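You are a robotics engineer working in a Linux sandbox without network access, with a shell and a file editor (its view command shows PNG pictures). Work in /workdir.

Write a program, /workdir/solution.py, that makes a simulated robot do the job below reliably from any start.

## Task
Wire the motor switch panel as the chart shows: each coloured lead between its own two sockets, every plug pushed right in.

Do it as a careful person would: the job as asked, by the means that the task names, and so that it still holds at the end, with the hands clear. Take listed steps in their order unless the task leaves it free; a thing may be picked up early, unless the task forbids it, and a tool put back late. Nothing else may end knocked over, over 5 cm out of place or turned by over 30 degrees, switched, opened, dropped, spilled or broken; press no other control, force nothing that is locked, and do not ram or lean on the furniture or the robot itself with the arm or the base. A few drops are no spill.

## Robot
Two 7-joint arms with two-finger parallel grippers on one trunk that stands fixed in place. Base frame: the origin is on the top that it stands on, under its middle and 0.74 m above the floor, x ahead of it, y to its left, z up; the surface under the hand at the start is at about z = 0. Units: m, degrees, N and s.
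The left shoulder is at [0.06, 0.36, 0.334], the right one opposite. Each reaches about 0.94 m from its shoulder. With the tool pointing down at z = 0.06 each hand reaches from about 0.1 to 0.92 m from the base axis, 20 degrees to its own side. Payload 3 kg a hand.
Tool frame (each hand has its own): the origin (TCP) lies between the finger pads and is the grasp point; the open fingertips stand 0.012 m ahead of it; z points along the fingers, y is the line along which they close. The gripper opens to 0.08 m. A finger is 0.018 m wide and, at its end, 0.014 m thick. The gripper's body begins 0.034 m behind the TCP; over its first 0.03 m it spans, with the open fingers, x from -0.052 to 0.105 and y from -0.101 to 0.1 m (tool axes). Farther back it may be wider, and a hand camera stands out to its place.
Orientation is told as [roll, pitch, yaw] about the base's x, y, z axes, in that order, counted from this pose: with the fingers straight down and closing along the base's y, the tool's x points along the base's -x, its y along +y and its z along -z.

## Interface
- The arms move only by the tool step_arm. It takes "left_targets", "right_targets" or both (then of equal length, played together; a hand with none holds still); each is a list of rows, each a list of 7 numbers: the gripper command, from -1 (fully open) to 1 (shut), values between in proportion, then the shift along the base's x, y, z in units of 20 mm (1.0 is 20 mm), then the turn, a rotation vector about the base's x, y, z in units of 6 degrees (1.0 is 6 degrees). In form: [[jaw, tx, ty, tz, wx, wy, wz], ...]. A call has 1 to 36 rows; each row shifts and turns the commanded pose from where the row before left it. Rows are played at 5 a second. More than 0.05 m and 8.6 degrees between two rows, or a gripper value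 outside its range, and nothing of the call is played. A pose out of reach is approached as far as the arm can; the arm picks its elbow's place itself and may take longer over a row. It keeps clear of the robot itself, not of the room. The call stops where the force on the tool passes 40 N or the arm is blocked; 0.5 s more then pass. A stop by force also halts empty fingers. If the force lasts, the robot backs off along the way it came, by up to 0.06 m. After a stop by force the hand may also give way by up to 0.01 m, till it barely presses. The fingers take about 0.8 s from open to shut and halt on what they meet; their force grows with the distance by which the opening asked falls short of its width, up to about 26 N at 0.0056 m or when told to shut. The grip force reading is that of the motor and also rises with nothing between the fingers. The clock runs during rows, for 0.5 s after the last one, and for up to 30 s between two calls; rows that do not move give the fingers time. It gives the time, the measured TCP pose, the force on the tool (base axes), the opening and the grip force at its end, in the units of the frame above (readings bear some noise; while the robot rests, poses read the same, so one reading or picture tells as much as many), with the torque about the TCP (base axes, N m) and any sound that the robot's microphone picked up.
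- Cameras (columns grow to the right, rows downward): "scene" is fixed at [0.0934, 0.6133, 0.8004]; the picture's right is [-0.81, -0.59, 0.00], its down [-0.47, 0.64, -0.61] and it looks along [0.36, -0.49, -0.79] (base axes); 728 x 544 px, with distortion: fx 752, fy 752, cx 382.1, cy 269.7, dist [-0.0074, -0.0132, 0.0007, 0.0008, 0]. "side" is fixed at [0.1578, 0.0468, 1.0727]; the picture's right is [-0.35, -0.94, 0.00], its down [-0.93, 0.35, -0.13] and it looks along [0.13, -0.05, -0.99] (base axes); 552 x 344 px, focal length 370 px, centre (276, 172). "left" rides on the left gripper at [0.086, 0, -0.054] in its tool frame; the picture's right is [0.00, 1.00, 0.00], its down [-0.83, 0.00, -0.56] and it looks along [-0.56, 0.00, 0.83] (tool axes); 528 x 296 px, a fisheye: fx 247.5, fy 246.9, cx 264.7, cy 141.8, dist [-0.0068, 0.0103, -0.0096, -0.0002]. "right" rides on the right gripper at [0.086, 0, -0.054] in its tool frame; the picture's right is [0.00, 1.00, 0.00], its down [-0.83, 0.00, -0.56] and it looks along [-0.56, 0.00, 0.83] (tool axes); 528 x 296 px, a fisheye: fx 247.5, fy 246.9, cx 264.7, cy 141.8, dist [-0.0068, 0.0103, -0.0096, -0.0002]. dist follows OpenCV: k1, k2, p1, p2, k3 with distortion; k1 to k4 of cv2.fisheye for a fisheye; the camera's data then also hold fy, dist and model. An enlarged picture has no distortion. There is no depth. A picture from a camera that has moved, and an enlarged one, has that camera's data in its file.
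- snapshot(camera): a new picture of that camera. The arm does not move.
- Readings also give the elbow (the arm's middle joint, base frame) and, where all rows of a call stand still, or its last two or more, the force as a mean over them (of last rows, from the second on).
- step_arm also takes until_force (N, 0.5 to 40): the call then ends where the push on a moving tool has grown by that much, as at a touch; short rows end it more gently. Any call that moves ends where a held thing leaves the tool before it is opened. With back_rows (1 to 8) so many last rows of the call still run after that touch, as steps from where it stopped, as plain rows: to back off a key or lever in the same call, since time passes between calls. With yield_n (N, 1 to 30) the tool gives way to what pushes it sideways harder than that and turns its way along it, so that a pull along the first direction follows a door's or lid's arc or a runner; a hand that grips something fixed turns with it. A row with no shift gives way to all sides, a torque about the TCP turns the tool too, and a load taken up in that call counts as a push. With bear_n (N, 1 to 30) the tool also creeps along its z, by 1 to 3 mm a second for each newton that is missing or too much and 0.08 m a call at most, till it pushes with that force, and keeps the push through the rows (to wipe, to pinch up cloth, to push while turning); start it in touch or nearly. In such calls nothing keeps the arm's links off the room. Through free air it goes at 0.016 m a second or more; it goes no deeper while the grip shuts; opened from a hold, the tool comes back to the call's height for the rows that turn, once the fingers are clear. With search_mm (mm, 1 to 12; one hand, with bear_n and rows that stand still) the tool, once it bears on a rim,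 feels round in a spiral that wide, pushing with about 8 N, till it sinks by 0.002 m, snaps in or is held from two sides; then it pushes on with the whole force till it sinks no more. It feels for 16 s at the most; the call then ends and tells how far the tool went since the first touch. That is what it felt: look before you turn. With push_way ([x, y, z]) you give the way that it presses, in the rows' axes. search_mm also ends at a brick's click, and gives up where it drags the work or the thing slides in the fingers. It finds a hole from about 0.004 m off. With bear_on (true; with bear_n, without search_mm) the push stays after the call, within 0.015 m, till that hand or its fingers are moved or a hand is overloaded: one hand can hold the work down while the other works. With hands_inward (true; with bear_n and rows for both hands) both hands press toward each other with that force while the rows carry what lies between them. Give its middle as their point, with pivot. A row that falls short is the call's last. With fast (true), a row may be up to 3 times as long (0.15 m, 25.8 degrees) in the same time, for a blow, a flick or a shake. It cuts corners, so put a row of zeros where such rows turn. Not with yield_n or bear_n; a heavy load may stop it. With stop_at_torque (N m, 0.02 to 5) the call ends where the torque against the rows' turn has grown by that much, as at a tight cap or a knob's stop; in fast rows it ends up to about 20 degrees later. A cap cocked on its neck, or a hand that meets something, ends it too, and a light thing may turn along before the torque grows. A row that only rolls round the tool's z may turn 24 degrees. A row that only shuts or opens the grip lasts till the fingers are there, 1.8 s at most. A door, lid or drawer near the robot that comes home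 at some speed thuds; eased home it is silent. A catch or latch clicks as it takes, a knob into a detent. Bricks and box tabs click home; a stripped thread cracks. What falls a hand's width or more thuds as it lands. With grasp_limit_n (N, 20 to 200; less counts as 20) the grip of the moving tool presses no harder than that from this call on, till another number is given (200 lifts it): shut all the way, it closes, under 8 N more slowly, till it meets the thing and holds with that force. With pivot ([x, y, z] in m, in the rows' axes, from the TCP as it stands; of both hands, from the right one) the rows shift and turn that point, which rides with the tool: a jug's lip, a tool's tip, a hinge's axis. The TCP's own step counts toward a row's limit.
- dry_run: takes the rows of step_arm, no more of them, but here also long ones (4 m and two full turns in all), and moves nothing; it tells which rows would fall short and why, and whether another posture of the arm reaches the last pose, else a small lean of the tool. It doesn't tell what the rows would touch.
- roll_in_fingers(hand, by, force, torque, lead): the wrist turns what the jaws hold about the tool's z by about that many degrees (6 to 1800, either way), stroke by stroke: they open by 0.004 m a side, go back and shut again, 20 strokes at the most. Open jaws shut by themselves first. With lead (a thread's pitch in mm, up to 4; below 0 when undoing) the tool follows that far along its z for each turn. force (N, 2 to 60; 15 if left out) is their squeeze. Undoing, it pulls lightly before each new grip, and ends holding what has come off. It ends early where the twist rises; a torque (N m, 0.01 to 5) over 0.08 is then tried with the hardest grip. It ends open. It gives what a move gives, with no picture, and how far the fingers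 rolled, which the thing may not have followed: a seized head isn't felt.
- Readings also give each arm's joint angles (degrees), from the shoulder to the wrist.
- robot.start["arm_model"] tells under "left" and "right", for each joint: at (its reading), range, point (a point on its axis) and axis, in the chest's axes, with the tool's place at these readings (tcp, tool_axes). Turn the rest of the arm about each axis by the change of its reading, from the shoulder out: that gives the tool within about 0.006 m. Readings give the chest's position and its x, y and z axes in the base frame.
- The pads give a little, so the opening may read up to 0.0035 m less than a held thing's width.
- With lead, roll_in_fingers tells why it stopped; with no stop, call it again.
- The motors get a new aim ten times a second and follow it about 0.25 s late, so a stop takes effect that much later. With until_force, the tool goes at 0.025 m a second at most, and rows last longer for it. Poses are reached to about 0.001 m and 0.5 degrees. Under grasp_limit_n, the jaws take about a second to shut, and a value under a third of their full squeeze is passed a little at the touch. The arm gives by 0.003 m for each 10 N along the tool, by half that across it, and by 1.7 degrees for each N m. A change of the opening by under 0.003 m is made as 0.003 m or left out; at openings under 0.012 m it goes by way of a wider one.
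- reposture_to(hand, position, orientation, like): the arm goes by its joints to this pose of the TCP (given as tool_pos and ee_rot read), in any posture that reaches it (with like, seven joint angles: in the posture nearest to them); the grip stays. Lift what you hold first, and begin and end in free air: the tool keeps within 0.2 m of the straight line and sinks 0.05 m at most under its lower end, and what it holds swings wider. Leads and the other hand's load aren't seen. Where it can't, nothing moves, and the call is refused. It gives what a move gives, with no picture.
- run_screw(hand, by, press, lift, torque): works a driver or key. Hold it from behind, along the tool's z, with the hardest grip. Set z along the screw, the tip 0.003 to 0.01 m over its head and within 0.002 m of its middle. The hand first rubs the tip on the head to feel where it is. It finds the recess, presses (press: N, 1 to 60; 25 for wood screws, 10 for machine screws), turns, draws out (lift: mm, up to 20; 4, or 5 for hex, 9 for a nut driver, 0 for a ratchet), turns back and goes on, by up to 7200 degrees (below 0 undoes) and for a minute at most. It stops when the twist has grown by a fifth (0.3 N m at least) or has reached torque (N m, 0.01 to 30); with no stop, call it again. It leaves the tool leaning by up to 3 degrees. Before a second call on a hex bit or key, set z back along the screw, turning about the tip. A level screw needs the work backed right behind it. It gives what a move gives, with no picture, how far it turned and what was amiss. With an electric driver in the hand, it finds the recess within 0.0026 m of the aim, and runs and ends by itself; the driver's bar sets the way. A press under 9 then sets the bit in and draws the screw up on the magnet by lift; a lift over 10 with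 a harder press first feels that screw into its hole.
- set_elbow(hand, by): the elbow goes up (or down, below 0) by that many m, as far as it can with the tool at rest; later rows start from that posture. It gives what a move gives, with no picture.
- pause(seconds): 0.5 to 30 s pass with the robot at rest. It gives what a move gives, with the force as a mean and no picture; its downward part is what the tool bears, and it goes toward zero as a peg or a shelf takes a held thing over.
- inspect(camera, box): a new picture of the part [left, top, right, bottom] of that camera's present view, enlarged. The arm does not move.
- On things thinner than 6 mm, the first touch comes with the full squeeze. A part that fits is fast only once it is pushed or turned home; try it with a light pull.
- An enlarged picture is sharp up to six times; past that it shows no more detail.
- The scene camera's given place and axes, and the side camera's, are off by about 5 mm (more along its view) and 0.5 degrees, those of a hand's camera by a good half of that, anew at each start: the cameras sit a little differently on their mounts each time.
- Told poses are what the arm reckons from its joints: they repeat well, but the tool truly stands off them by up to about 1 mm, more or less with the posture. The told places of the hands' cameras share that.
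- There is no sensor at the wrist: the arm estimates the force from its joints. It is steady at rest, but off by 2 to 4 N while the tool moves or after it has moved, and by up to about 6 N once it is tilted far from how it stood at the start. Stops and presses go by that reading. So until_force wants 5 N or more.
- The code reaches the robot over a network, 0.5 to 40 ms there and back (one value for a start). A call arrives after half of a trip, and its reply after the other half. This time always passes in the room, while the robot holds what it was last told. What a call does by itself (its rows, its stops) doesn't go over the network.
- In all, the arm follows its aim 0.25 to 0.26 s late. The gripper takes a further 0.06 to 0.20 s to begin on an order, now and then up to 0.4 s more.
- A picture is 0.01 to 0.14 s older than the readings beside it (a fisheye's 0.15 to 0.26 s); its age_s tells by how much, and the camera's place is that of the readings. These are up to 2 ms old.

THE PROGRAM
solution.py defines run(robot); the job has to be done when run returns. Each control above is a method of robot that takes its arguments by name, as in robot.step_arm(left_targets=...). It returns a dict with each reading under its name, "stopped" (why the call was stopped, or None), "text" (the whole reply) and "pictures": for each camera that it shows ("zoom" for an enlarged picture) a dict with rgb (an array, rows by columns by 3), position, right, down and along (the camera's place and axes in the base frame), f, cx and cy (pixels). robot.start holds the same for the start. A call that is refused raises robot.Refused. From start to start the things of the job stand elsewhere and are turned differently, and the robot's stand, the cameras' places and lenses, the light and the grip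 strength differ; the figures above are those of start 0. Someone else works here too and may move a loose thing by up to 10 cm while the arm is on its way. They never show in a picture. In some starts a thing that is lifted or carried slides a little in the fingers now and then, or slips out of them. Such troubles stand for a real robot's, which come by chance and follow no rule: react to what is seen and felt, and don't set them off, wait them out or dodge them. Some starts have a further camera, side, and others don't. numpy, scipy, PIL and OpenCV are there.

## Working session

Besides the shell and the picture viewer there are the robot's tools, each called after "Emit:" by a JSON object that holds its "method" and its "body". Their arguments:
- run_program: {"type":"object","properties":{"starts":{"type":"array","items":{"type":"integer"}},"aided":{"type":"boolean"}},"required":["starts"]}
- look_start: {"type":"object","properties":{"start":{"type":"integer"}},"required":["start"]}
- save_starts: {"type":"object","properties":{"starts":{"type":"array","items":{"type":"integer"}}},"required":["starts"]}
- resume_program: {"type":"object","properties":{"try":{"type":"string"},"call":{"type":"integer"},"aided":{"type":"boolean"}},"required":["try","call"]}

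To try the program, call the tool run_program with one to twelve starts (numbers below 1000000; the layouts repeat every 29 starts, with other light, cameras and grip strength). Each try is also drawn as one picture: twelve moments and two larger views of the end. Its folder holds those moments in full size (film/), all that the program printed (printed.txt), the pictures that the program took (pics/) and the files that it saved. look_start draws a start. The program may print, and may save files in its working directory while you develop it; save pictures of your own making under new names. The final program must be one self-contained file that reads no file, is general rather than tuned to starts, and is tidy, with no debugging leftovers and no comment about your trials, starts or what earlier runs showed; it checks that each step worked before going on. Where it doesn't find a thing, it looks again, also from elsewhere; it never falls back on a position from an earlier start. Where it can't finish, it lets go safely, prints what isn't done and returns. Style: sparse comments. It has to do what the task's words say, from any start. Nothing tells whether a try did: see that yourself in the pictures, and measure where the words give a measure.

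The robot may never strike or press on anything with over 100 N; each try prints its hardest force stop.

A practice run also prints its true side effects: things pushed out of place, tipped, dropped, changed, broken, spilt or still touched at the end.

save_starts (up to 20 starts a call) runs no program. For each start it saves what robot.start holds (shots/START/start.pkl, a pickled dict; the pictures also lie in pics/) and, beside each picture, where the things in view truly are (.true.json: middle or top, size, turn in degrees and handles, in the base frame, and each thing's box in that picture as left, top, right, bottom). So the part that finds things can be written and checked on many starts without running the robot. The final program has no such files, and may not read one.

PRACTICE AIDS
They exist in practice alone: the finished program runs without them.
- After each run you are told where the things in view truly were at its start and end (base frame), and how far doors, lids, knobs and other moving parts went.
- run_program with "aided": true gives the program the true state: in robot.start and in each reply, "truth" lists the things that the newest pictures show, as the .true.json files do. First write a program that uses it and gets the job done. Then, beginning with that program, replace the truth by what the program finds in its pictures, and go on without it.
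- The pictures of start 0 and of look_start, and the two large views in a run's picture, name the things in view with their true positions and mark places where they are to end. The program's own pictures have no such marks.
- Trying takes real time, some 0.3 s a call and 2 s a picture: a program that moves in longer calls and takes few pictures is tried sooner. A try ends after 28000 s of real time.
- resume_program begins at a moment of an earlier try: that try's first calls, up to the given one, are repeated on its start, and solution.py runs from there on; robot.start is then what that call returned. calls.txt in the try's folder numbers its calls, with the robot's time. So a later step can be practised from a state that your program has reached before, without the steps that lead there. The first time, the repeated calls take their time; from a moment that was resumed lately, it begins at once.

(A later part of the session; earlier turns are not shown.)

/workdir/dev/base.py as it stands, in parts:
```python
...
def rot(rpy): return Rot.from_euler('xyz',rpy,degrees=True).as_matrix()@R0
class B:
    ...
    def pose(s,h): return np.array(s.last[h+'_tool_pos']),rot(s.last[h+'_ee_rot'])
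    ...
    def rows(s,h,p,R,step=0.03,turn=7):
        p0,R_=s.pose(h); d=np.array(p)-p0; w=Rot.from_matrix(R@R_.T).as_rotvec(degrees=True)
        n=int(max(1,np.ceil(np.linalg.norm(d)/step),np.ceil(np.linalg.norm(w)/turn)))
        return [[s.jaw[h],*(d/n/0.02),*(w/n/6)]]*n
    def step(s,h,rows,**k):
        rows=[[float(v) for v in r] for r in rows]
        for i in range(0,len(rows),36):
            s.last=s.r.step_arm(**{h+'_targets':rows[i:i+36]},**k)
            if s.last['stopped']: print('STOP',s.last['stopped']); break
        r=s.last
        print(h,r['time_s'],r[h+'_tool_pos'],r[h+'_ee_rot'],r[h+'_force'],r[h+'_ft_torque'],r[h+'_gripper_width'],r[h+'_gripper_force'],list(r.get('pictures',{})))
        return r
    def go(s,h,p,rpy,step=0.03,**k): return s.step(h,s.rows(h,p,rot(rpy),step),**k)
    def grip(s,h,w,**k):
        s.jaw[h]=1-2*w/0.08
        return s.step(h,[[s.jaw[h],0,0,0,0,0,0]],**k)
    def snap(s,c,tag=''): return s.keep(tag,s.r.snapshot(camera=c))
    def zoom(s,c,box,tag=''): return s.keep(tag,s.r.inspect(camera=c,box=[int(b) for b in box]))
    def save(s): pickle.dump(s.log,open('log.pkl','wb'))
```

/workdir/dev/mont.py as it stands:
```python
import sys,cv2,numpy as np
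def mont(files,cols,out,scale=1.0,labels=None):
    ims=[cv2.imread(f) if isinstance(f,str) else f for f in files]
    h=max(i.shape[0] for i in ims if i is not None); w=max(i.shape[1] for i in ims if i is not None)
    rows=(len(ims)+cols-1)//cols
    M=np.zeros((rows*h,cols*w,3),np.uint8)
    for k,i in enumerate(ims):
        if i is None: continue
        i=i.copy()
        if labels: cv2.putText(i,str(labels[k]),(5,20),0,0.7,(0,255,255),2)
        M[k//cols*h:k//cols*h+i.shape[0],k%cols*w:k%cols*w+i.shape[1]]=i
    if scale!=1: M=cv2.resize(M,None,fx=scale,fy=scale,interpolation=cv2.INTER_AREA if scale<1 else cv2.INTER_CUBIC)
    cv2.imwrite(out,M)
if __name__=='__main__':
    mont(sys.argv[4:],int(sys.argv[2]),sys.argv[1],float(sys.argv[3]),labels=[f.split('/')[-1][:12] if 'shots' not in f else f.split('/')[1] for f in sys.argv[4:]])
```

Emit:
{"method": "resume_program", "body": {"try": "004_start0", "call": 41, "aided": true}}

```text
start 0: the program ran to its end; ended at 54 s after 29 calls; force stops 0; side effects: rail red b is still touched; picture: runs/005_start0/film.png
truly, at the start (base frame, m): yellow link lead middle [0.267, 0.234, 0.003]; yellow plug middle [0.35, 0.254, 0.006], turned -92.0 degrees; yellow plug middle [0.348, 0.208, 0.006], turned -92.0 degrees; green link lead middle [0.247, 0.145, 0.003]; green plug middle [0.332, 0.151, 0.006], turned -102.0 degrees; green plug middle [0.323, 0.106, 0.006], turned -101.0 degrees; blue link lead middle [0.26, -0.023, 0.003]; blue plug middle [0.379, 0.068, 0.006], turned -99.0 degrees; blue plug middle [0.345, -0.145, 0.006], turned -99.0 degrees; red link lead middle [0.246, -0.251, 0.003]; red plug middle [0.32, -0.208, 0.006], turned -75.0 degrees; red plug middle [0.332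, -0.252, 0.006], turned -75.0 degrees; black link lead middle [0.299, -0.327, 0.003]; black plug middle [0.385, -0.325, 0.006], turned -103.0 degrees; black plug middle [0.374, -0.369, 0.006], turned -103.0 degrees; white link lead middle [0.304, 0.38, 0.003]
truly, at the end (base frame, m): yellow link lead middle [0.267, 0.234, 0.003]; yellow plug middle [0.35, 0.254, 0.006], turned -92.0 degrees; yellow plug middle [0.348, 0.208, 0.006], turned -92.0 degrees; green link lead middle [0.246, 0.152, 0.007]; green plug middle [0.333, 0.153, 0.006], turned -103.0 degrees; green plug middle [0.32, 0.113, 0.006], turned -101.0 degrees; blue link lead middle [0.26, -0.022, 0.003]; blue plug middle [0.379, 0.068, 0.006], turned -99.0 degrees; blue plug middle [0.345, -0.145, 0.006], turned -99.0 degrees; red link lead middle [0.324, 0.06, 0.027]; red plug middle [0.26, 0.11, 0.006], turned 10.0 degrees; red plug middle [0.402, 0.118, 0.056], turned -90.0 degrees; black link lead middle [0.299, -0.327, 0.003]; black plug middle [0.385, -0.325, 0.006], turned -103.0 degrees; black plug middle [0.374, -0.369, 0.006], turned -103.0 degrees; white link lead middle [0.304, 0.38, 0.003]
26, 0.11, 0.006], 10.0, 89), ([0.404, 0.119, 0.047], -90.0, 90)]
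right 41.1 [0.4007, 0.1197, 0.0572] [0.2, -0.3, -0.4] [0.5, -1.3, 0.2] [0.19, 0.15, 0.01] 0.0104 25.8 []
dz 0.006
right 42.3 [0.3992, 0.1189, 0.0582] [-0.1, 0.1, 0.1] [-0.1, -0.9, -0.1] [0.18, 0.08, 0.03] 0.0104 25.6 []
STOP stopped in row 5 (right hand): the force on the tool changed by as much as was asked; the commanded pose now lies on the row's line, as far along as the tool got
right 43.7 [0.4049, 0.1187, 0.0589] [-0.1, 0.1, 0.1] [0.1, -0.9, -0.3] [0.15, 0.11, 0.06] 0.0104 26.3 []
time_s: 43.7 []
    [([0.26, 0.11, 0.006], 10.0, 90), ([0.407, 0.118, 0.05], -90.0, 90)]
right 44.4 [0.3993, 0.1184, 0.0585] [-0.1, 0.1, 0.1] [0.5, -0.9, -0.1] [0.17, 0.05, 0.11] 0.0104 26.5 []
dz 0.008
right 45.5 [0.4, 0.1188, 0.0607] [0.2, -0.3, 0.1] [0.4, -0.4, -0.7] [0.04, 0.06, 0.09] 0.0104 25.9 []
STOP stopped in row 4 (right hand): the force on the tool changed by as much as was asked; the commanded pose now lies on the row's line, as far along as the tool got
right 46.8 [0.4028, 0.1187, 0.0604] [0.2, -0.2, 0.1] [-1.3, -0.3, -2.3] [-0.04, 0.09, 0.16] 0.0104 25.9 []
time_s: 46.8 []
    [([0.26, 0.11, 0.006], 10.0, 89), ([0.405, 0.118, 0.052], -90.0, 90)]
right 47.6 [0.4003, 0.1194, 0.0615] [-0.1, 0.2, -0.4] [0.1, -0.2, -0.7] [0.02, -0.04, 0.15] 0.0104 26.6 []
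dz 0.01
right 48.7 [0.3994, 0.1187, 0.0624] [-0.1, 0.2, 0.1] [-0.4, 0.0, -0.8] [0.0, -0.08, 0.17] 0.0104 26.0 []
STOP stopped in row 4 (right hand): the force on the tool changed by as much as was asked; the commanded pose now lies on the row's line, as far along as the tool got
right 50.0 [0.4021, 0.1184, 0.0618] [0.2, -0.2, 0.1] [-1.6, 0.3, 0.2] [-0.03, -0.16, 0.14] 0.0104 26.1 []
time_s: 50.0 []
    [([0.26, 0.11, 0.006], 10.0, 89), ([0.404, 0.118, 0.053], -90.0, 90)]
right 50.7 [0.4003, 0.1182, 0.063] [-0.1, 0.2, 0.1] [-0.6, 0.9, -0.1] [-0.07, -0.03, 0.12] 0.0104 26.3 []
dz 0.012
right 51.8 [0.3998, 0.1188, 0.0647] [-0.1, 0.2, 0.1] [-0.3, 0.5, -0.3] [-0.02, -0.01, 0.09] 0.0104 25.9 []
STOP stopped in row 4 (right hand): the force on the tool changed by as much as was asked; the commanded pose now lies on the row's line, as far along as the tool got
right 53.1 [0.4022, 0.1197, 0.0649] [0.0, 0.1, -0.1] [-1.4, 0.1, -0.2] [-0.03, -0.04, 0.14] 0.0104 26.5 []
time_s: 53.1 []
    [([0.26, 0.11, 0.006], 10.0, 89), ([0.404, 0.119, 0.056], -90.0, 90)]
right 53.8 [0.4007, 0.119, 0.0644] [0.0, 0.1, -0.1] [-0.6, -0.1, -0.5] [0.0, -0.04, 0.14] 0.0104 25.8 []
```

```bash
cd /workdir; grep -v -E '^(time_s|STOP)' runs/005_start0/printed.txt | head -18; python3 dev/mont.py tmp/a.png 4 0.7 $(ls runs/005_start0/pics/*zoom.png|tail -7)
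```

```text
dz 0.0
right 32.8 [0.3996, 0.1189, 0.0532] [0.1, -0.2, 0.0] [-1.3, -1.0, 0.1] [-0.02, -0.13, 0.17] 0.0104 25.4 []
right 34.1 [0.4024, 0.1195, 0.053] [0.1, -0.2, 0.0] [-2.1, -1.2, -0.1] [0.01, -0.1, 0.11] 0.0104 25.5 []
    [([0.26, 0.11, 0.006], 9.0, 89), ([0.404, 0.119, 0.044], -90.0, 90)]
right 34.8 [0.4001, 0.1184, 0.0529] [0.2, 0.5, 0.0] [-0.3, -0.4, -1.0] [0.04, 0.01, 0.12] 0.0104 26.2 []
dz 0.002
right 35.9 [0.4, 0.1201, 0.0547] [0.1, -0.2, 0.0] [0.2, -0.3, -1.3] [0.09, 0.03, 0.07] 0.0104 26.0 []
right 37.3 [0.4021, 0.1193, 0.0545] [0.1, -0.2, 0.0] [-0.6, -0.8, -0.9] [0.03, 0.04, 0.1] 0.0104 26.6 []
    [([0.26, 0.11, 0.006], 10.0, 89), ([0.404, 0.119, 0.046], -90.0, 90)]
right 38.1 [0.4001, 0.1189, 0.0553] [-0.2, 0.1, 0.0] [0.0, -0.5, -0.5] [0.11, 0.03, 0.03] 0.0104 25.8 []
dz 0.004
right 39.2 [0.4003, 0.1187, 0.0563] [-0.2, 0.2, 0.0] [0.1, -0.4, -0.6] [0.08, 0.07, 0.02] 0.0104 25.8 []
right 40.4 [0.4022, 0.1194, 0.0562] [-0.1, 0.1, 0.1] [-1.2, -0.6, -0.1] [0.07, 0.02, 0.04] 0.0104 26.2 []
    [([0.26, 0.11, 0.006], 10.0, 89), ([0.404, 0.119, 0.047], -90.0, 90)]
right 41.1 [0.4007, 0.1197, 0.0572] [0.2, -0.3, -0.4] [0.5, -1.3, 0.2] [0.19, 0.15, 0.01] 0.0104 25.8 []
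dz 0.006
right 42.3 [0.3992, 0.1189, 0.0582] [-0.1, 0.1, 0.1] [-0.1, -0.9, -0.1] [0.18, 0.08, 0.03] 0.0104 25.6 []
right 43.7 [0.4049, 0.1187, 0.0589] [-0.1, 0.1, 0.1] [0.1, -0.9, -0.3] [0.15, 0.11, 0.06] 0.0104 26.3 []
```

View /workdir/tmp/a.png

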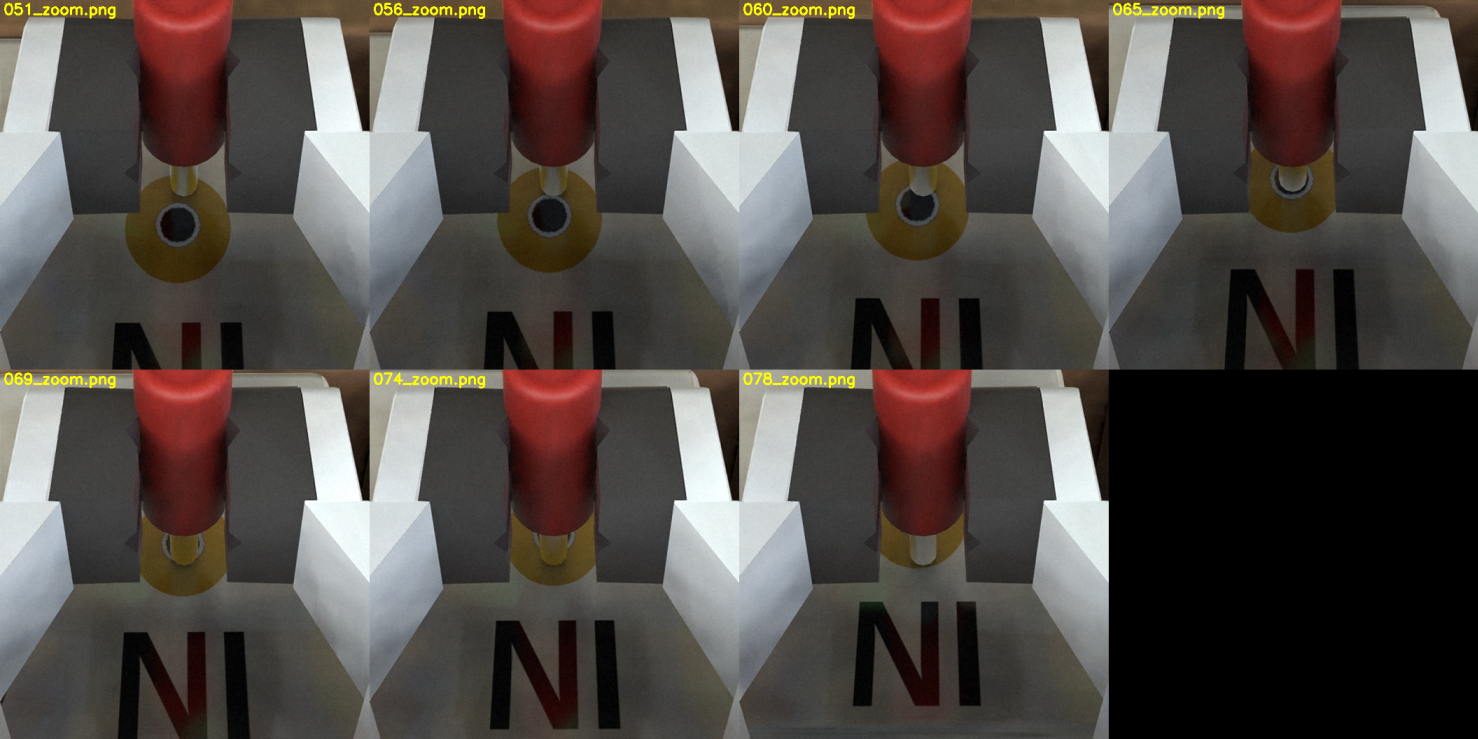

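```bash
cd /workdir; cat > dev/e4.py <<'E'
def run(robot):
    b=B(robot); b.jaw['right']=1
    b.last=robot.pause(seconds=0.5)
    def tr():
        r=b.zoom('right',[220,208,308,296]); print('   ',[(t['centre'],t['yaw'],t['tilt']) for t in r['truth'] if 'red plug' in t['name']])
    def extra(r): print('    ',[l for l in r['text'].split('\n') if not l.startswith(('left','right','chest','time'))], {k:v for k,v in r.items() if not k.startswith(('left','right','chest','time','text','truth','pict'))})
    Z=[[1,0,0,0,0,0,0]]
    b.step('right',b.rows('right',[0.398,0.1186,0.059],rot([0,0,0]))+Z*2)
    tr()
    for i in range(14):
        r=b.step('right',[[1,0.1,0,0,0,0,0]]+Z); extra(r)
        if abs(r['right_force'][0])>25: break
    tr()
    for i in range(8):
        r=b.step('right',[[1,-0.2,0,0,0,0,0]]+Z); extra(r)
    tr()
    b.step('right',b.rows('right',[0.398,0.1186+0.002,0.059+0.002],rot([0,0,0]))+Z*2)
    r=b.step('right',Z*5,bear_n=18,search_mm=4,push_way=[1,0,0]); extra(r); tr()
    b.grip('right',0.02); tr()
    b.go('right',b.pose('right')[0]+[0,0,0.06],[0,0,0]); b.snap('right'); b.zoom('right',[200,130,328,258])
    b.save()
E
cat dev/base.py dev/e4.py > solution.py
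```

```text
(no output)
```

Emit:
{"method": "resume_program", "body": {"try": "004_start0", "call": 41, "aided": true}}

```text
start 0: the program ran to its end; ended at 63 s after 35 calls; force stops 0; side effects: none; picture: runs/006_start0/film.png
truly, at the start (base frame, m): yellow link lead middle [0.267, 0.234, 0.003]; yellow plug middle [0.35, 0.254, 0.006], turned -92.0 degrees; yellow plug middle [0.348, 0.208, 0.006], turned -92.0 degrees; green link lead middle [0.247, 0.145, 0.003]; green plug middle [0.332, 0.151, 0.006], turned -102.0 degrees; green plug middle [0.323, 0.106, 0.006], turned -101.0 degrees; blue link lead middle [0.26, -0.023, 0.003]; blue plug middle [0.379, 0.068, 0.006], turned -99.0 degrees; blue plug middle [0.345, -0.145, 0.006], turned -99.0 degrees; red link lead middle [0.246, -0.251, 0.003]; red plug middle [0.32, -0.208, 0.006], turned -75.0 degrees; red plug middle [0.332, -0.252, 0.006], turned -75.0 degrees; black link lead middle [0.299, -0.327, 0.003]; black plug middle [0.385, -0.325, 0.006], turned -103.0 degrees; black plug middle [0.374, -0.369, 0.006], turned -103.0 degrees; white link lead middle [0.304, 0.38, 0.003]
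truly, at the end (base frame, m): yellow link lead middle [0.267, 0.234, 0.003]; yellow plug middle [0.35, 0.254, 0.006], turned -92.0 degrees; yellow plug middle [0.348, 0.208, 0.006], turned -92.0 degrees; green link lead middle [0.246, 0.151, 0.007]; green plug middle [0.332, 0.152, 0.006], turned -103.0 degrees; green plug middle [0.32, 0.113, 0.007], turned -101.0 degrees; blue link lead middle [0.26, -0.022, 0.003]; blue plug middle [0.379, 0.068, 0.006], turned -99.0 degrees; blue plug middle [0.345, -0.145, 0.006], turned -99.0 degrees; red link lead middle [0.33, 0.061, 0.023]; red plug middle [0.264, 0.111, 0.006], turned 2.0 degrees; red plug middle [0.416, 0.118, 0.05], turned -90.0 degrees; black link lead middle [0.299, -0.327, 0.003]; white link lead middle [0.304, 0.38, 0.003]; white plug middle [0.389, 0.371, 0.006], turned -111.0 degrees; white plug middle [0.372, 0.328, 0.006], turned -111.0 degrees
    [] {'stopped': None}
    [([0.264, 0.111, 0.006], 2.0, 90), ([0.42, 0.118, 0.05], -90.0, 90)]
right 46.4 [0.4184, 0.1189, 0.0589] [0.0, 0.0, 0.0] [-9.6, -4.3, 2.1] [-0.01, -0.1, 0.05] 0.0104 25.8 []
     [] {'stopped': None}
right 47.4 [0.4184, 0.1188, 0.0588] [0.1, -0.2, 0.0] [-1.1, -1.1, -0.1] [0.02, -0.12, 0.08] 0.0104 26.0 []
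     [] {'stopped': None}
right 48.3 [0.418, 0.1188, 0.0588] [0.2, -0.4, -0.1] [8.0, 0.1, -2.1] [0.06, -0.17, 0.14] 0.0104 26.1 []
     [] {'stopped': None}
right 49.2 [0.4111, 0.1186, 0.0585] [0.1, -0.3, 0.0] [3.7, -1.0, -0.4] [0.14, 0.04, 0.11] 0.0104 26.1 []
     [] {'stopped': None}
right 50.1 [0.4058, 0.1188, 0.0586] [0.0, -0.2, -0.1] [-0.2, -2.8, 0.3] [0.05, 0.08, 0.05] 0.0104 25.4 []
     ['heard: pop'] {'stopped': None, 'heard': 'pop'}
right 51.0 [0.4025, 0.1192, 0.0586] [0.1, -0.2, 0.0] [1.1, -0.4, -0.5] [0.04, 0.15, 0.14] 0.0104 25.4 []
     [] {'stopped': None}
right 51.9 [0.3985, 0.1188, 0.0594] [0.1, -0.2, 0.0] [0.6, -0.6, -1.1] [-0.01, 0.15, 0.05] 0.0104 25.3 []
     [] {'stopped': None}
right 52.8 [0.3941, 0.1188, 0.0591] [0.1, -0.2, 0.0] [0.6, -0.3, -0.6] [-0.05, 0.16, 0.12] 0.0104 25.8 []
     [] {'stopped': None}
    [([0.264, 0.111, 0.006], 2.0, 90), ([0.396, 0.118, 0.05], -90.0, 90)]
right 53.9 [0.3982, 0.1206, 0.0614] [0.4, 0.1, 0.0] [-0.2, -1.2, -0.6] [-0.08, 0.01, 0.12] 0.0104 25.9 []
STOP stopped in row 5 (right hand): it sank and bears again, or is held from two sides; the commanded pose is now the measured one
right 60.6 [0.4153, 0.1184, 0.0579] [1.0, 1.7, 0.1] [1.0, -0.7, -0.1] [0.05, 0.15, -0.01] 0.0104 25.9 []
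     ['the right tool went since the first touch: [0.0128, -0.0028, -0.003]', 'stopped in row 5 (right hand): it sank and bears again, or is held from two sides; the commanded pose is now the measured one'] {'stopped': 'stopped in row 5 (right hand): it sank and bears again, or is held from two sides; the commanded pose is now the measured one', 'the right tool went since the first touch': [0.0128, -0.0028, -0.003], 'stopped in row 5 (right hand)': 'it sank and bears again, or is held from two sides; the commanded pose is now the measured one'}
    [([0.264, 0.111, 0.006], 2.0, 90), ([0.416, 0.118, 0.049], -90.0, 92)]
right 61.9 [0.4143, 0.118, 0.058] [0.9, 1.7, 0.1] [0.3, -0.6, 0.3] [0.04, 0.09, -0.03] 0.0205 0.1 []
    [([0.264, 0.111, 0.006], 2.0, 90), ([0.416, 0.118, 0.05], -90.0, 91)]
right 62.9 [0.4142, 0.1182, 0.1178] [-0.2, 0.1, 0.1] [-0.9, -0.5, -0.2] [0.13, 0.02, 0.0] 0.0205 0.1 []
```

```bash
cd /workdir; d=$(ls -d runs/* | tail -1); grep -v "^     \[\] {'stopped': None}" $d/printed.txt | cut -c1-420; python3 dev/mont.py tmp/a.png 4 0.7 $(ls $d/pics/*.png|tail -7)
```

```text
right 32.8 [0.3982, 0.1189, 0.059] [0.1, -0.2, 0.0] [-1.0, -1.0, -0.3] [-0.02, -0.09, 0.13] 0.0104 25.4 []
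    [([0.264, 0.111, 0.006], 2.0, 90), ([0.4, 0.119, 0.05], -90.0, 90)]
right 33.7 [0.4005, 0.119, 0.0589] [0.1, -0.2, 0.0] [-1.5, -0.9, -0.4] [-0.04, -0.15, 0.1] 0.0104 26.0 []
right 34.6 [0.4019, 0.1184, 0.0587] [0.1, -0.2, 0.0] [-1.2, -1.1, -0.5] [-0.04, -0.08, 0.1] 0.0104 26.4 []
right 35.5 [0.404, 0.1189, 0.0585] [0.1, -0.2, 0.0] [-1.6, -1.2, -0.3] [-0.01, -0.14, 0.07] 0.0104 26.2 []
right 36.4 [0.4056, 0.1189, 0.0585] [0.0, -0.2, -0.1] [-3.0, -2.4, 1.1] [-0.1, -0.12, 0.01] 0.0104 26.3 []
right 37.3 [0.4068, 0.1187, 0.0587] [0.0, -0.2, -0.1] [-4.3, -2.3, 1.6] [-0.11, -0.12, 0.01] 0.0104 25.9 []
right 38.2 [0.4081, 0.1186, 0.0586] [0.0, -0.1, 0.0] [-7.0, -2.5, 2.2] [-0.03, -0.1, -0.01] 0.0104 26.0 []
right 39.1 [0.411, 0.1189, 0.0586] [0.0, -0.2, 0.0] [-4.0, -1.3, 1.4] [-0.05, -0.1, 0.03] 0.0104 25.7 []
right 40.1 [0.4117, 0.1186, 0.0586] [0.0, -0.1, 0.0] [-5.8, -2.4, 1.8] [-0.07, -0.14, 0.03] 0.0104 25.7 []
right 41.0 [0.4126, 0.1189, 0.0588] [0.0, -0.1, 0.0] [-8.7, -3.0, 2.5] [-0.05, -0.14, -0.01] 0.0104 25.7 []
right 41.9 [0.4132, 0.1187, 0.0588] [-0.1, 0.0, 0.0] [-12.2, -3.7, 3.3] [-0.06, -0.15, 0.0] 0.0104 26.4 []
right 42.8 [0.414, 0.1188, 0.0587] [-0.1, 0.1, 0.1] [-15.3, -4.2, 3.8] [-0.05, -0.17, 0.01] 0.0104 26.1 []
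right 43.7 [0.4181, 0.1189, 0.0589] [-0.1, 0.0, -0.1] [-9.9, -4.9, 2.5] [-0.02, -0.12, 0.01] 0.0104 26.1 []
     ['heard: snap'] {'stopped': None, 'heard': 'snap'}
right 44.6 [0.4184, 0.1189, 0.0589] [-0.2, 0.1, 0.0] [-14.4, -6.6, 4.2] [-0.01, -0.1, 0.0] 0.0104 26.0 []
right 45.5 [0.4185, 0.1189, 0.0589] [-0.2, 0.2, 0.1] [-18.2, -7.1, 5.0] [-0.02, -0.11, -0.02] 0.0104 25.9 []
    [([0.264, 0.111, 0.006], 2.0, 90), ([0.42, 0.118, 0.05], -90.0, 90)]
right 46.4 [0.4184, 0.1189, 0.0589] [0.0, 0.0, 0.0] [-9.6, -4.3, 2.1] [-0.01, -0.1, 0.05] 0.0104 25.8 []
right 47.4 [0.4184, 0.1188, 0.0588] [0.1, -0.2, 0.0] [-1.1, -1.1, -0.1] [0.02, -0.12, 0.08] 0.0104 26.0 []
right 48.3 [0.418, 0.1188, 0.0588] [0.2, -0.4, -0.1] [8.0, 0.1, -2.1] [0.06, -0.17, 0.14] 0.0104 26.1 []
right 49.2 [0.4111, 0.1186, 0.0585] [0.1, -0.3, 0.0] [3.7, -1.0, -0.4] [0.14, 0.04, 0.11] 0.0104 26.1 []
right 50.1 [0.4058, 0.1188, 0.0586] [0.0, -0.2, -0.1] [-0.2, -2.8, 0.3] [0.05, 0.08, 0.05] 0.0104 25.4 []
     ['heard: pop'] {'stopped': None, 'heard': 'pop'}
right 51.0 [0.4025, 0.1192, 0.0586] [0.1, -0.2, 0.0] [1.1, -0.4, -0.5] [0.04, 0.15, 0.14] 0.0104 25.4 []
right 51.9 [0.3985, 0.1188, 0.0594] [0.1, -0.2, 0.0] [0.6, -0.6, -1.1] [-0.01, 0.15, 0.05] 0.0104 25.3 []
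right 52.8 [0.3941, 0.1188, 0.0591] [0.1, -0.2, 0.0] [0.6, -0.3, -0.6] [-0.05, 0.16, 0.12] 0.0104 25.8 []
    [([0.264, 0.111, 0.006], 2.0, 90), ([0.396, 0.118, 0.05], -90.0, 90)]
right 53.9 [0.3982, 0.1206, 0.0614] [0.4, 0.1, 0.0] [-0.2, -1.2, -0.6] [-0.08, 0.01, 0.12] 0.0104 25.9 []
STOP stopped in row 5 (right hand): it sank and bears again, or is held from two sides; the commanded pose is now the measured one
right 60.6 [0.4153, 0.1184, 0.0579] [1.0, 1.7, 0.1] [1.0, -0.7, -0.1] [0.05, 0.15, -0.01] 0.0104 25.9 []
     ['the right tool went since the first touch: [0.0128, -0.0028, -0.003]', 'stopped in row 5 (right hand): it sank and bears again, or is held from two sides; the commanded pose is now the measured one'] {'stopped': 'stopped in row 5 (right hand): it sank and bears again, or is held from two sides; the commanded pose is now the measured one', 'the right tool went since the first touch': [0.0128, -0.0028, -0.003], 
    [([0.264, 0.111, 0.006], 2.0, 90), ([0.416, 0.118, 0.049], -90.0, 92)]
right 61.9 [0.4143, 0.118, 0.058] [0.9, 1.7, 0.1] [0.3, -0.6, 0.3] [0.04, 0.09, -0.03] 0.0205 0.1 []
    [([0.264, 0.111, 0.006], 2.0, 90), ([0.416, 0.118, 0.05], -90.0, 91)]
right 62.9 [0.4142, 0.1182, 0.1178] [-0.2, 0.1, 0.1] [-0.9, -0.5, -0.2] [0.13, 0.02, 0.0] 0.0205 0.1 []
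```

View /workdir/tmp/a.png

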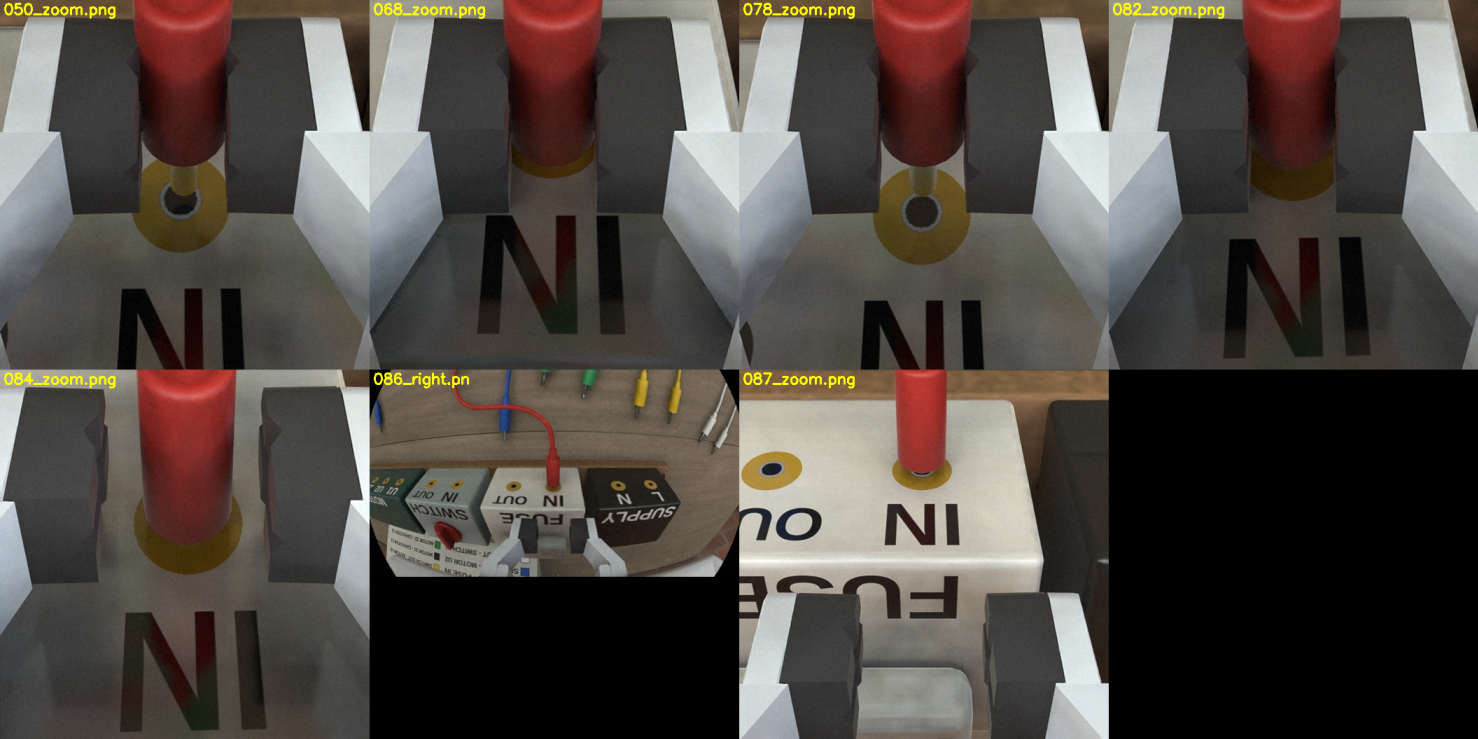

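```bash
cd /workdir; cat > dev/e5.py <<'E'
def run(robot):
    b=B(robot)
    b.go('left',[0.30,0.66,0.35],[0,0,0])
    b.go('right',[0.40,-0.15,0.2],[0,0,0])
    first=True
    def dry(p,rpy):
        nonlocal first
        p0,R_=b.pose('right'); d=np.array([p[0],p[1],0.12])-p0; w=Rot.from_matrix(rot(rpy)@R_.T).as_rotvec(degrees=True)
        rows=[[-1,*(d/0.02/4),*(w/6/4)]]*4+[[-1,0,0,(p[2]-0.12)/0.02,0,0,0]]
        r=robot.dry_run(right_targets=[[float(v) for v in q] for q in rows])
        if r['text'][:30] not in seen: seen.add(r['text'][:30]); notes.append((p,rpy,r))
        return r
    seen=set(); notes=[]; res={}
    Y=[-0.52,-0.44,-0.36,-0.28,-0.2,-0.1,0.05,0.2,0.26,0.32,0.38,0.44]
    for yaw in (0,90,-90):
        for x in (0.18,0.22,0.26,0.29,0.32,0.36,0.42):
            for y in Y:
                if (x>0.33 and y<0.1) or (yaw and y>0.3): continue
                res[yaw,x,y]=dry([x,y,0.015],[0,0,yaw])['text']
    pickle.dump(res,open('res.pkl','wb'))
    for n in notes[:6]: print(n)
E
cat dev/base.py dev/e5.py > solution.py
```

```text
(no output)
```

Emit:
{"method": "run_program", "body": {"starts": [0]}}

```text
start 0: the program ran to its end; ended at 7 s after 170 calls; force stops 0; side effects: none; picture: runs/007_start0/film.png
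truly, at the start (base frame, m): yellow link lead middle [0.267, 0.234, 0.003]; yellow plug middle [0.35, 0.254, 0.006], turned -92.0 degrees; yellow plug middle [0.348, 0.208, 0.006], turned -92.0 degrees; green link lead middle [0.247, 0.145, 0.003]; green plug middle [0.332, 0.151, 0.006], turned -102.0 degrees; green plug middle [0.323, 0.106, 0.006], turned -101.0 degrees; blue link lead middle [0.26, -0.023, 0.003]; blue plug middle [0.379, 0.068, 0.006], turned -99.0 degrees; blue plug middle [0.345, -0.145, 0.006], turned -99.0 degrees; red link lead middle [0.246, -0.251, 0.003]; red plug middle [0.32, -0.208, 0.006], turned -75.0 degrees; red plug middle [0.332, -0.252, 0.006], turned -75.0 degrees; black link lead middle [0.299, -0.327, 0.003]; black plug middle [0.385, -0.325, 0.006], turned -103.0 degrees; black plug middle [0.374, -0.369, 0.006], turned -103.0 degrees; white link lead middle [0.304, 0.38, 0.003]
truly, at the end (base frame, m): yellow link lead middle [0.267, 0.234, 0.003]; yellow plug middle [0.35, 0.254, 0.006], turned -92.0 degrees; yellow plug middle [0.348, 0.208, 0.006], turned -92.0 degrees; green link lead middle [0.247, 0.145, 0.003]; green plug middle [0.332, 0.151, 0.006], turned -102.0 degrees; green plug middle [0.323, 0.106, 0.006], turned -101.0 degrees; blue link lead middle [0.26, -0.023, 0.003]; blue plug middle [0.379, 0.068, 0.006], turned -99.0 degrees; blue plug middle [0.345, -0.145, 0.006], turned -99.0 degrees; red link lead middle [0.246, -0.251, 0.003]; red plug middle [0.32, -0.208, 0.006], turned -75.0 degrees; red plug middle [0.332, -0.252, 0.006], turned -75.0 degrees; black link lead middle [0.299, -0.327, 0.003]; black plug middle [0.385, -0.325, 0.006], turned -103.0 degrees; black plug middle [0.374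, -0.369, 0.006], turned -103.0 degrees; white link lead middle [0.304, 0.38, 0.003]
left 3.3 [0.2989, 0.6607, 0.3489] [0.0, 0.0, -0.1] [1.6, -0.2, -1.6] [0.0, 0.04, -0.02] 0.0799 0.0 []
right 5.8 [0.3997, -0.1497, 0.2007] [0.1, -0.2, 0.0] [-0.7, 0.1, -0.2] [0.1, -0.04, 0.05] 0.0799 0.1 []
([0.18, -0.52, 0.015], [0, 0, 0], {'stopped': None, 'text': "right hand would fall short: row 2, 3, 4, 5 (row 2: the arm would meet the robot's body; short by 0.041 m and 0.0 degrees; another posture of the arm reaches the last pose)", 'right hand would fall short': "row 2, 3, 4, 5 (row 2: the arm would meet the robot's body; short by 0.041 m and 0.0 degrees; another posture of the arm reaches the last pose)", 'pictures': {}})
([0.18, -0.1, 0.015], [0, 0, 0], {'stopped': None, 'text': 'every row is in reach', 'every row is in reach': '', 'pictures': {}})
```

```bash
cd /workdir; d=$(ls -d runs/* | tail -1); python3 - <<E
import pickle,re,collections
r=pickle.load(open('$d/res.pkl','rb'))
c=collections.Counter(re.sub(r'[-\d.]+','#',v) for v in r.values())
ks=[k for k,_ in c.most_common()]
for i,k in enumerate(ks): print(i,c[k],k[:330])
for yaw in (0,90,-90):
    print(yaw)
    Y=sorted(set(k[2] for k in r)); print('    ',' '.join('%5.2f'%y for y in Y))
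    for x in sorted(set(k[1] for k in r)): print(x,' '.join('%5s'%(ks.index(re.sub(r'[-\d.]+','#',r[yaw,x,y])) if (yaw,x,y) in r else '.') for y in Y))
E
```

```text
0 80 every row is in reach
1 10 right hand would fall short: row #, # (row #: the arm would meet the robot's body; short by # m and # degrees; another posture of the arm reaches the last pose)
2 9 right hand would fall short: row #, # (row #: joint # at its end (# is at the shoulder); short by # m and # degrees; another posture of the arm reaches the last pose)
3 9 right hand would fall short: row #, #, # (row #: the arm would meet the robot's body; short by # m and # degrees; another posture of the arm reaches the last pose)
4 7 right hand would fall short: row #, # (row #: the arm would meet the other arm; short by # m and # degrees; no clear posture reaches the last pose from here; it does with the tool turned by [#, #, #] degrees about the base axes)
5 6 right hand would fall short: row #, #, #, # (row #: the arm would meet the robot's body; short by # m and # degrees; another posture of the arm reaches the last pose)
6 6 right hand would fall short: row #, #, # (row #: joint # at its end (# is at the shoulder); short by # m and # degrees; no clear posture reaches the last pose from here)
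7 6 right hand would fall short: row #, # (row #: the arm would meet the other arm; short by # m and # degrees; no clear posture reaches the last pose from here)
8 5 right hand would fall short: row #, #, # (row #: joint # at its end (# is at the shoulder); short by # m and # degrees; no clear posture reaches the last pose from here; it does with the tool turned by [#, #, #] degrees about the base axes)
9 5 right hand would fall short: row # (row #: the arm would meet the robot's body; short by # m and # degrees; another posture of the arm reaches the last pose)
10 4 right hand would fall short: row #, #, #, # (row #: the arm would meet the robot's body; short by # m and # degrees; no clear posture reaches the last pose from here; it does with the tool turned by [#, #, #] degrees about the base axes)
11 4 right hand would fall short: row #, # (row #: the arm is stretched; short by # m and # degrees; no clear posture reaches the last pose from here)
12 3 right hand would fall short: row #, #, # (row #: joint # at its end (# is at the shoulder); short by # m and # degrees; another posture of the arm reaches the last pose)
13 3 right hand would fall short: row #, #, # (row #: the arm would meet the robot's body; short by # m and # degrees; no clear posture reaches the last pose from here; it does with the tool turned by [#, #, #] degrees about the base axes)
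14 3 right hand would fall short: row #, # (row #: the arm would meet the other arm; short by # m and # degrees; another posture of the arm reaches the last pose)
15 2 right hand would fall short: row # (row #: the arm would meet the robot's body; short by # m and # degrees; no clear posture reaches the last pose from here; it does with the tool turned by [#, #, #] degrees about the base axes)
16 2 right hand would fall short: row #, #, # (row #: joint #, # at its end (# is at the shoulder); short by # m and # degrees; no clear posture reaches the last pose from here)
17 2 right hand would fall short: row # (row #: joint # at its end (# is at the shoulder); short by # m and # degrees; another posture of the arm reaches the last pose)
18 1 right hand would fall short: row #, #, #, # (row #: joint # at its end (# is at the shoulder); short by # m and # degrees; no clear posture reaches the last pose from here)
19 1 right hand would fall short: row #, #, # (row #: the arm would meet the other arm; short by # m and # degrees; no clear posture reaches the last pose from here)
0
     -0.52 -0.44 -0.36 -0.28 -0.20 -0.10  0.05  0.20  0.26  0.32  0.38  0.44
0.18     5    10    18     6    12     0     0     0     4     7     7    19
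0.22     5     8     6     8     2     0     0     0    15     4     7     7
0.26     3     3     8     2     0     0     0     0     0     4     4     7
0.29     0     3     1     2     0     0     0     0     0     0     0     7
0.32     0     0     9     0     0     0     0     0     0     0     0    11
0.36     .     .     .     .     .     .     .     0     0     0     0    11
0.42     .     .     .     .     .     .     .     0     0     0    11    11
90
     -0.52 -0.44 -0.36 -0.28 -0.20 -0.10  0.05  0.20  0.26  0.32  0.38  0.44
0.18     5    10    16     6    12     0     0     0     4     .     .     .
0.22     5    10     6     8     2     0     0     0    15     .     .     .
0.26     3     3    13     2    17     0     0     0     0     .     .     .
0.29     0     3     1     2     0     0     0     0     0     .     .     .
0.32     0     0     9     0     0     0     0     0     0     .     .     .
0.36     .     .     .     .     .     .     .     0     0     .     .     .
0.42     .     .     .     .     .     .     .     0     0     .     .     .
-90
     -0.52 -0.44 -0.36 -0.28 -0.20 -0.10  0.05  0.20  0.26  0.32  0.38  0.44
0.18     5    10    16     6    12     0     1     1     4     .     .     .
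0.22     5    13     6     8     2     0     0    14     4     .     .     .
0.26     3     3    13     2    17     0     0     1    14     .     .     .
0.29     0     3     1     2     0     0     0     1    14     .     .     .
0.32     0     0     9     0     0     0     0     1     1     .     .     .
0.36     .     .     .     .     .     .     .     9     1     .     .     .
0.42     .     .     .     .     .     .     .     0     9     .     .     .
```

```bash
cd /workdir; cat > dev/base2.py <<'E'
import numpy as np, cv2, pickle
from scipy.spatial.transform import Rotation as Rot
R0=np.diag([-1.,1,-1])
def rot(rpy): return Rot.from_euler('xyz',rpy,degrees=True).as_matrix()@R0
class B:
    def __init__(s,robot):
        s.r=robot; s.last=robot.start; s.jaw={'left':-1,'right':-1}; s.log=[]; s.sync()
    def sync(s): s.cmd={h:s.pose(h) for h in s.jaw}
    def pose(s,h): return np.array(s.last[h+'_tool_pos']),rot(s.last[h+'_ee_rot'])
    def keep(s,tag,r):
        r=dict(r); r['state']={k:v for k,v in s.last.items() if k not in('pictures','text','truth')}; s.log.append((tag,r)); return r
    def go(s,step=0.03,still=0,turn=7,kw={},**T):
        mv={};n=1
        for h,(p,rpy) in T.items():
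            p0,R_=s.cmd[h]; R=rot(rpy); d=np.array(p)-p0; w=Rot.from_matrix(R@R_.T).as_rotvec(degrees=True); mv[h]=d,w
            n=int(max(n,np.ceil(np.linalg.norm(d)/step),np.ceil(np.linalg.norm(w)/turn))); s.cmd[h]=np.array(p,float),R
        rows={h+'_targets':[[float(v) for v in (s.jaw[h],*(d/n/0.02),*(w/n/6))]]*n+[[s.jaw[h],0,0,0,0,0,0]]*still for h,(d,w) in mv.items()}
        for i in range(0,n+still,36):
            s.last=s.r.step_arm(**{k:v[i:i+36] for k,v in rows.items()},**kw)
            if s.last['stopped']: print('STOP',s.last['stopped']); s.sync(); break
        for h in T:
            e=np.linalg.norm(s.pose(h)[0]-s.cmd[h][0])
            if e>0.003: print('SHORT',h,e,s.last['text'][-300:])
        return s.last
    def grip(s,**W):
        for h,w in W.items(): s.jaw[h]=1-2*w/0.08
        s.last=s.r.step_arm(**{h+'_targets':[[s.jaw[h],0,0,0,0,0,0]] for h in W}); return s.last
    def snap(s,c,tag=''): return s.keep(tag,s.r.snapshot(camera=c))
    def zoom(s,c,box,tag=''): return s.keep(tag,s.r.inspect(camera=c,box=[int(b) for b in box]))
    def save(s): pickle.dump(s.log,open('log.pkl','wb'))
def show(r,col):
    return col+' '+' '.join(f"{t['centre']}y{t['yaw']+90:.0f}t{t['tilt']}" if 'plug' in t['name'] else f"[top {t['top_z']} c{t['centre']}]" for t in r['truth'] if col in t['name'])
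E
cat > dev/e6.py <<'E'
def run(robot):
    b=B(robot); A=np.array
    b.jaw={'left':0.4,'right':0.4}
    L=(0.372-0.004,0.328+0.0015,-21); R=(0.374-0.004,-0.369+0.001,-13)
    b.go(left=([L[0],L[1],0.3],[0,0,0]),right=([R[0],R[1],0.36],[0,0,0]))
    b.go(left=([L[0],L[1],0.06],[0,0,L[2]]),right=([R[0],R[1],0.06],[0,0,R[2]]))
    b.go(left=([L[0],L[1],0.0137],[0,0,L[2]]),right=([R[0],R[1],0.0137],[0,0,R[2]]),step=0.012)
    r=b.grip(left=0,right=0); print(r['left_gripper_width'],r['right_gripper_width'])
    b.go(left=([L[0],L[1],0.06],[0,0,L[2]]),right=([R[0],R[1],0.06],[0,0,R[2]]),step=0.02)
    FL=A([0.56,0.42,0]); FR=A([0.56,-0.52,0])
    def both(pl,pr,step=0.02,still=0,look=False):
        r=b.go(left=(FL+pl,[0,0,0]),right=(FR+pr,[0,0,0]),step=step,still=still)
        if look:
            for h,F,c in(('left',FL,'white'),('right',FR,'black')):
                r=b.snap(h); print('  ',h,[(np.round(A(t['centre'])-F,3).tolist(),t['yaw']+90,t['tilt']) if 'plug' in t['name'] else t['top_z'] for t in r['truth'] if c in t['name']])
    b.go(left=([0.42,0.36,0.3],[0,0,0]),right=([0.42,-0.4,0.3],[0,0,0]))
    fin=(0,0,0.059)
    V={'T1':[(0.04,0.08,0.3),(0.04,0.08,0.255),(-0.09,0,0.13),(-0.06,0,0.07),fin],
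       'T2':[(0.04,0.04,0.3),(0.04,0.04,0.255),(-0.11,0,0.18),(-0.09,0,0.08),fin],
       'T3':[(0.0,0.12,0.3),(0.0,0.12,0.255),(-0.04,0,0.16),(-0.03,0,0.08),fin],
       'T4':[(0.06,0.08,0.3),(0.06,0.08,0.255),(-0.04,0,0.16),(-0.03,0,0.08),fin],
       'T5':[(0.06,0.0,0.3),(0.06,0.0,0.255),(-0.06,0,0.16),(-0.03,0,0.08),fin],
       'T6':[(0.02,-0.06,0.3),(0.02,-0.06,0.255),(-0.06,0,0.16),(-0.03,0,0.08),fin]}
    for a,c in (('T1','T2'),('T3','T4'),('T5','T6')):
        print(a,c)
        for i in range(5): both(V[a][i],V[c][i],still=4 if i in(0,4) else 0,look=i>=2)
    b.save()
E
cat dev/base2.py dev/e6.py > solution.py
```

```text
(no output)
```

Emit:
{"method": "run_program", "body": {"starts": [0], "aided": true}}

```text
start 0: the program ran to its end; ended at 44 s after 39 calls; force stops 0; side effects: rail black b is still touched; rail white b is still touched; picture: runs/008_start0/film.png
truly, at the start (base frame, m): yellow link lead middle [0.267, 0.234, 0.003]; yellow plug middle [0.35, 0.254, 0.006], turned -92.0 degrees; yellow plug middle [0.348, 0.208, 0.006], turned -92.0 degrees; green link lead middle [0.247, 0.145, 0.003]; green plug middle [0.332, 0.151, 0.006], turned -102.0 degrees; green plug middle [0.323, 0.106, 0.006], turned -101.0 degrees; blue link lead middle [0.26, -0.023, 0.003]; blue plug middle [0.379, 0.068, 0.006], turned -99.0 degrees; blue plug middle [0.345, -0.145, 0.006], turned -99.0 degrees; red link lead middle [0.246, -0.251, 0.003]; red plug middle [0.32, -0.208, 0.006], turned -75.0 degrees; red plug middle [0.332, -0.252, 0.006], turned -75.0 degrees; black link lead middle [0.299, -0.327, 0.003]; black plug middle [0.385, -0.325, 0.006], turned -103.0 degrees; black plug middle [0.374, -0.369,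 0.006], turned -103.0 degrees; white link lead middle [0.304, 0.38, 0.003]
truly, at the end (base frame, m): yellow link lead middle [0.267, 0.234, 0.003]; yellow plug middle [0.35, 0.254, 0.006], turned -92.0 degrees; yellow plug middle [0.348, 0.208, 0.006], turned -92.0 degrees; green link lead middle [0.247, 0.145, 0.003]; green plug middle [0.332, 0.151, 0.006], turned -102.0 degrees; green plug middle [0.323, 0.106, 0.006], turned -101.0 degrees; blue link lead middle [0.26, -0.023, 0.003]; blue plug middle [0.379, 0.068, 0.006], turned -99.0 degrees; blue plug middle [0.345, -0.145, 0.006], turned -99.0 degrees; red link lead middle [0.246, -0.251, 0.003]; red plug middle [0.32, -0.208, 0.006], turned -75.0 degrees; red plug middle [0.332, -0.252, 0.006], turned -75.0 degrees; black link lead middle [0.486, -0.506, 0.019]; black plug middle [0.536, -0.561, 0.006], turned -153.0 degrees; black plug middle [0.563, -0.521, 0.049], turned -91.0 degrees; white link lead middle [0.477, 0.432, 0.02]
0.0108 0.0104
T1 T2
   left [0.123]
   right [0.17, ([-0.202, 0.038, 0.017], 114.0, 51), ([-0.105, -0.001, 0.172], 0.0, 94)]
   left [0.063]
   right [0.07, ([-0.187, 0.089, 0.006], 72.0, 90), ([-0.086, -0.001, 0.072], 0.0, 94)]
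   left [0.052]
   right [0.049, ([-0.181, 0.101, 0.006], 111.0, 90), ([0.004, -0.001, 0.051], 0.0, 94)]
T3 T4
   left [0.152]
   right [0.149, ([-0.141, 0.065, 0.015], 104.0, 58), ([-0.036, -0.002, 0.151], 0.0, 94)]
   left [0.073]
   right [0.07, ([-0.126, 0.096, 0.006], 76.0, 90), ([-0.026, -0.001, 0.071], 0.0, 94)]
   left [0.051]
   right [0.048, ([-0.123, 0.098, 0.006], 79.0, 90), ([0.004, -0.001, 0.05], 0.0, 94)]
T5 T6
   left [0.151]
   right [0.149, ([-0.067, -0.034, 0.009], 56.0, 73), ([-0.056, -0.001, 0.151], 0.0, 94)]
   left [0.071]
   right [0.068, ([-0.052, -0.032, 0.006], -52.0, 90), ([-0.027, -0.001, 0.069], -1.0, 93)]
   left [0.05]
   right [0.048, ([-0.024, -0.041, 0.006], -63.0, 90), ([0.003, -0.001, 0.049], -1.0, 93)]
```

```bash
cd /workdir; d=$(ls -d runs/* | tail -1); cat $d/printed.txt | cut -c1-300; python3 dev/mont.py tmp/a.png 6 0.6 $(ls $d/pics/*.png|grep -v 000_)
```

```text
0.0108 0.0104
T1 T2
   left [0.123]
   right [0.17, ([-0.202, 0.038, 0.017], 114.0, 51), ([-0.105, -0.001, 0.172], 0.0, 94)]
   left [0.063]
   right [0.07, ([-0.187, 0.089, 0.006], 72.0, 90), ([-0.086, -0.001, 0.072], 0.0, 94)]
   left [0.052]
   right [0.049, ([-0.181, 0.101, 0.006], 111.0, 90), ([0.004, -0.001, 0.051], 0.0, 94)]
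T3 T4
   left [0.152]
   right [0.149, ([-0.141, 0.065, 0.015], 104.0, 58), ([-0.036, -0.002, 0.151], 0.0, 94)]
   left [0.073]
   right [0.07, ([-0.126, 0.096, 0.006], 76.0, 90), ([-0.026, -0.001, 0.071], 0.0, 94)]
   left [0.051]
   right [0.048, ([-0.123, 0.098, 0.006], 79.0, 90), ([0.004, -0.001, 0.05], 0.0, 94)]
T5 T6
   left [0.151]
   right [0.149, ([-0.067, -0.034, 0.009], 56.0, 73), ([-0.056, -0.001, 0.151], 0.0, 94)]
   left [0.071]
   right [0.068, ([-0.052, -0.032, 0.006], -52.0, 90), ([-0.027, -0.001, 0.069], -1.0, 93)]
   left [0.05]
   right [0.048, ([-0.024, -0.041, 0.006], -63.0, 90), ([0.003, -0.001, 0.049], -1.0, 93)]
```

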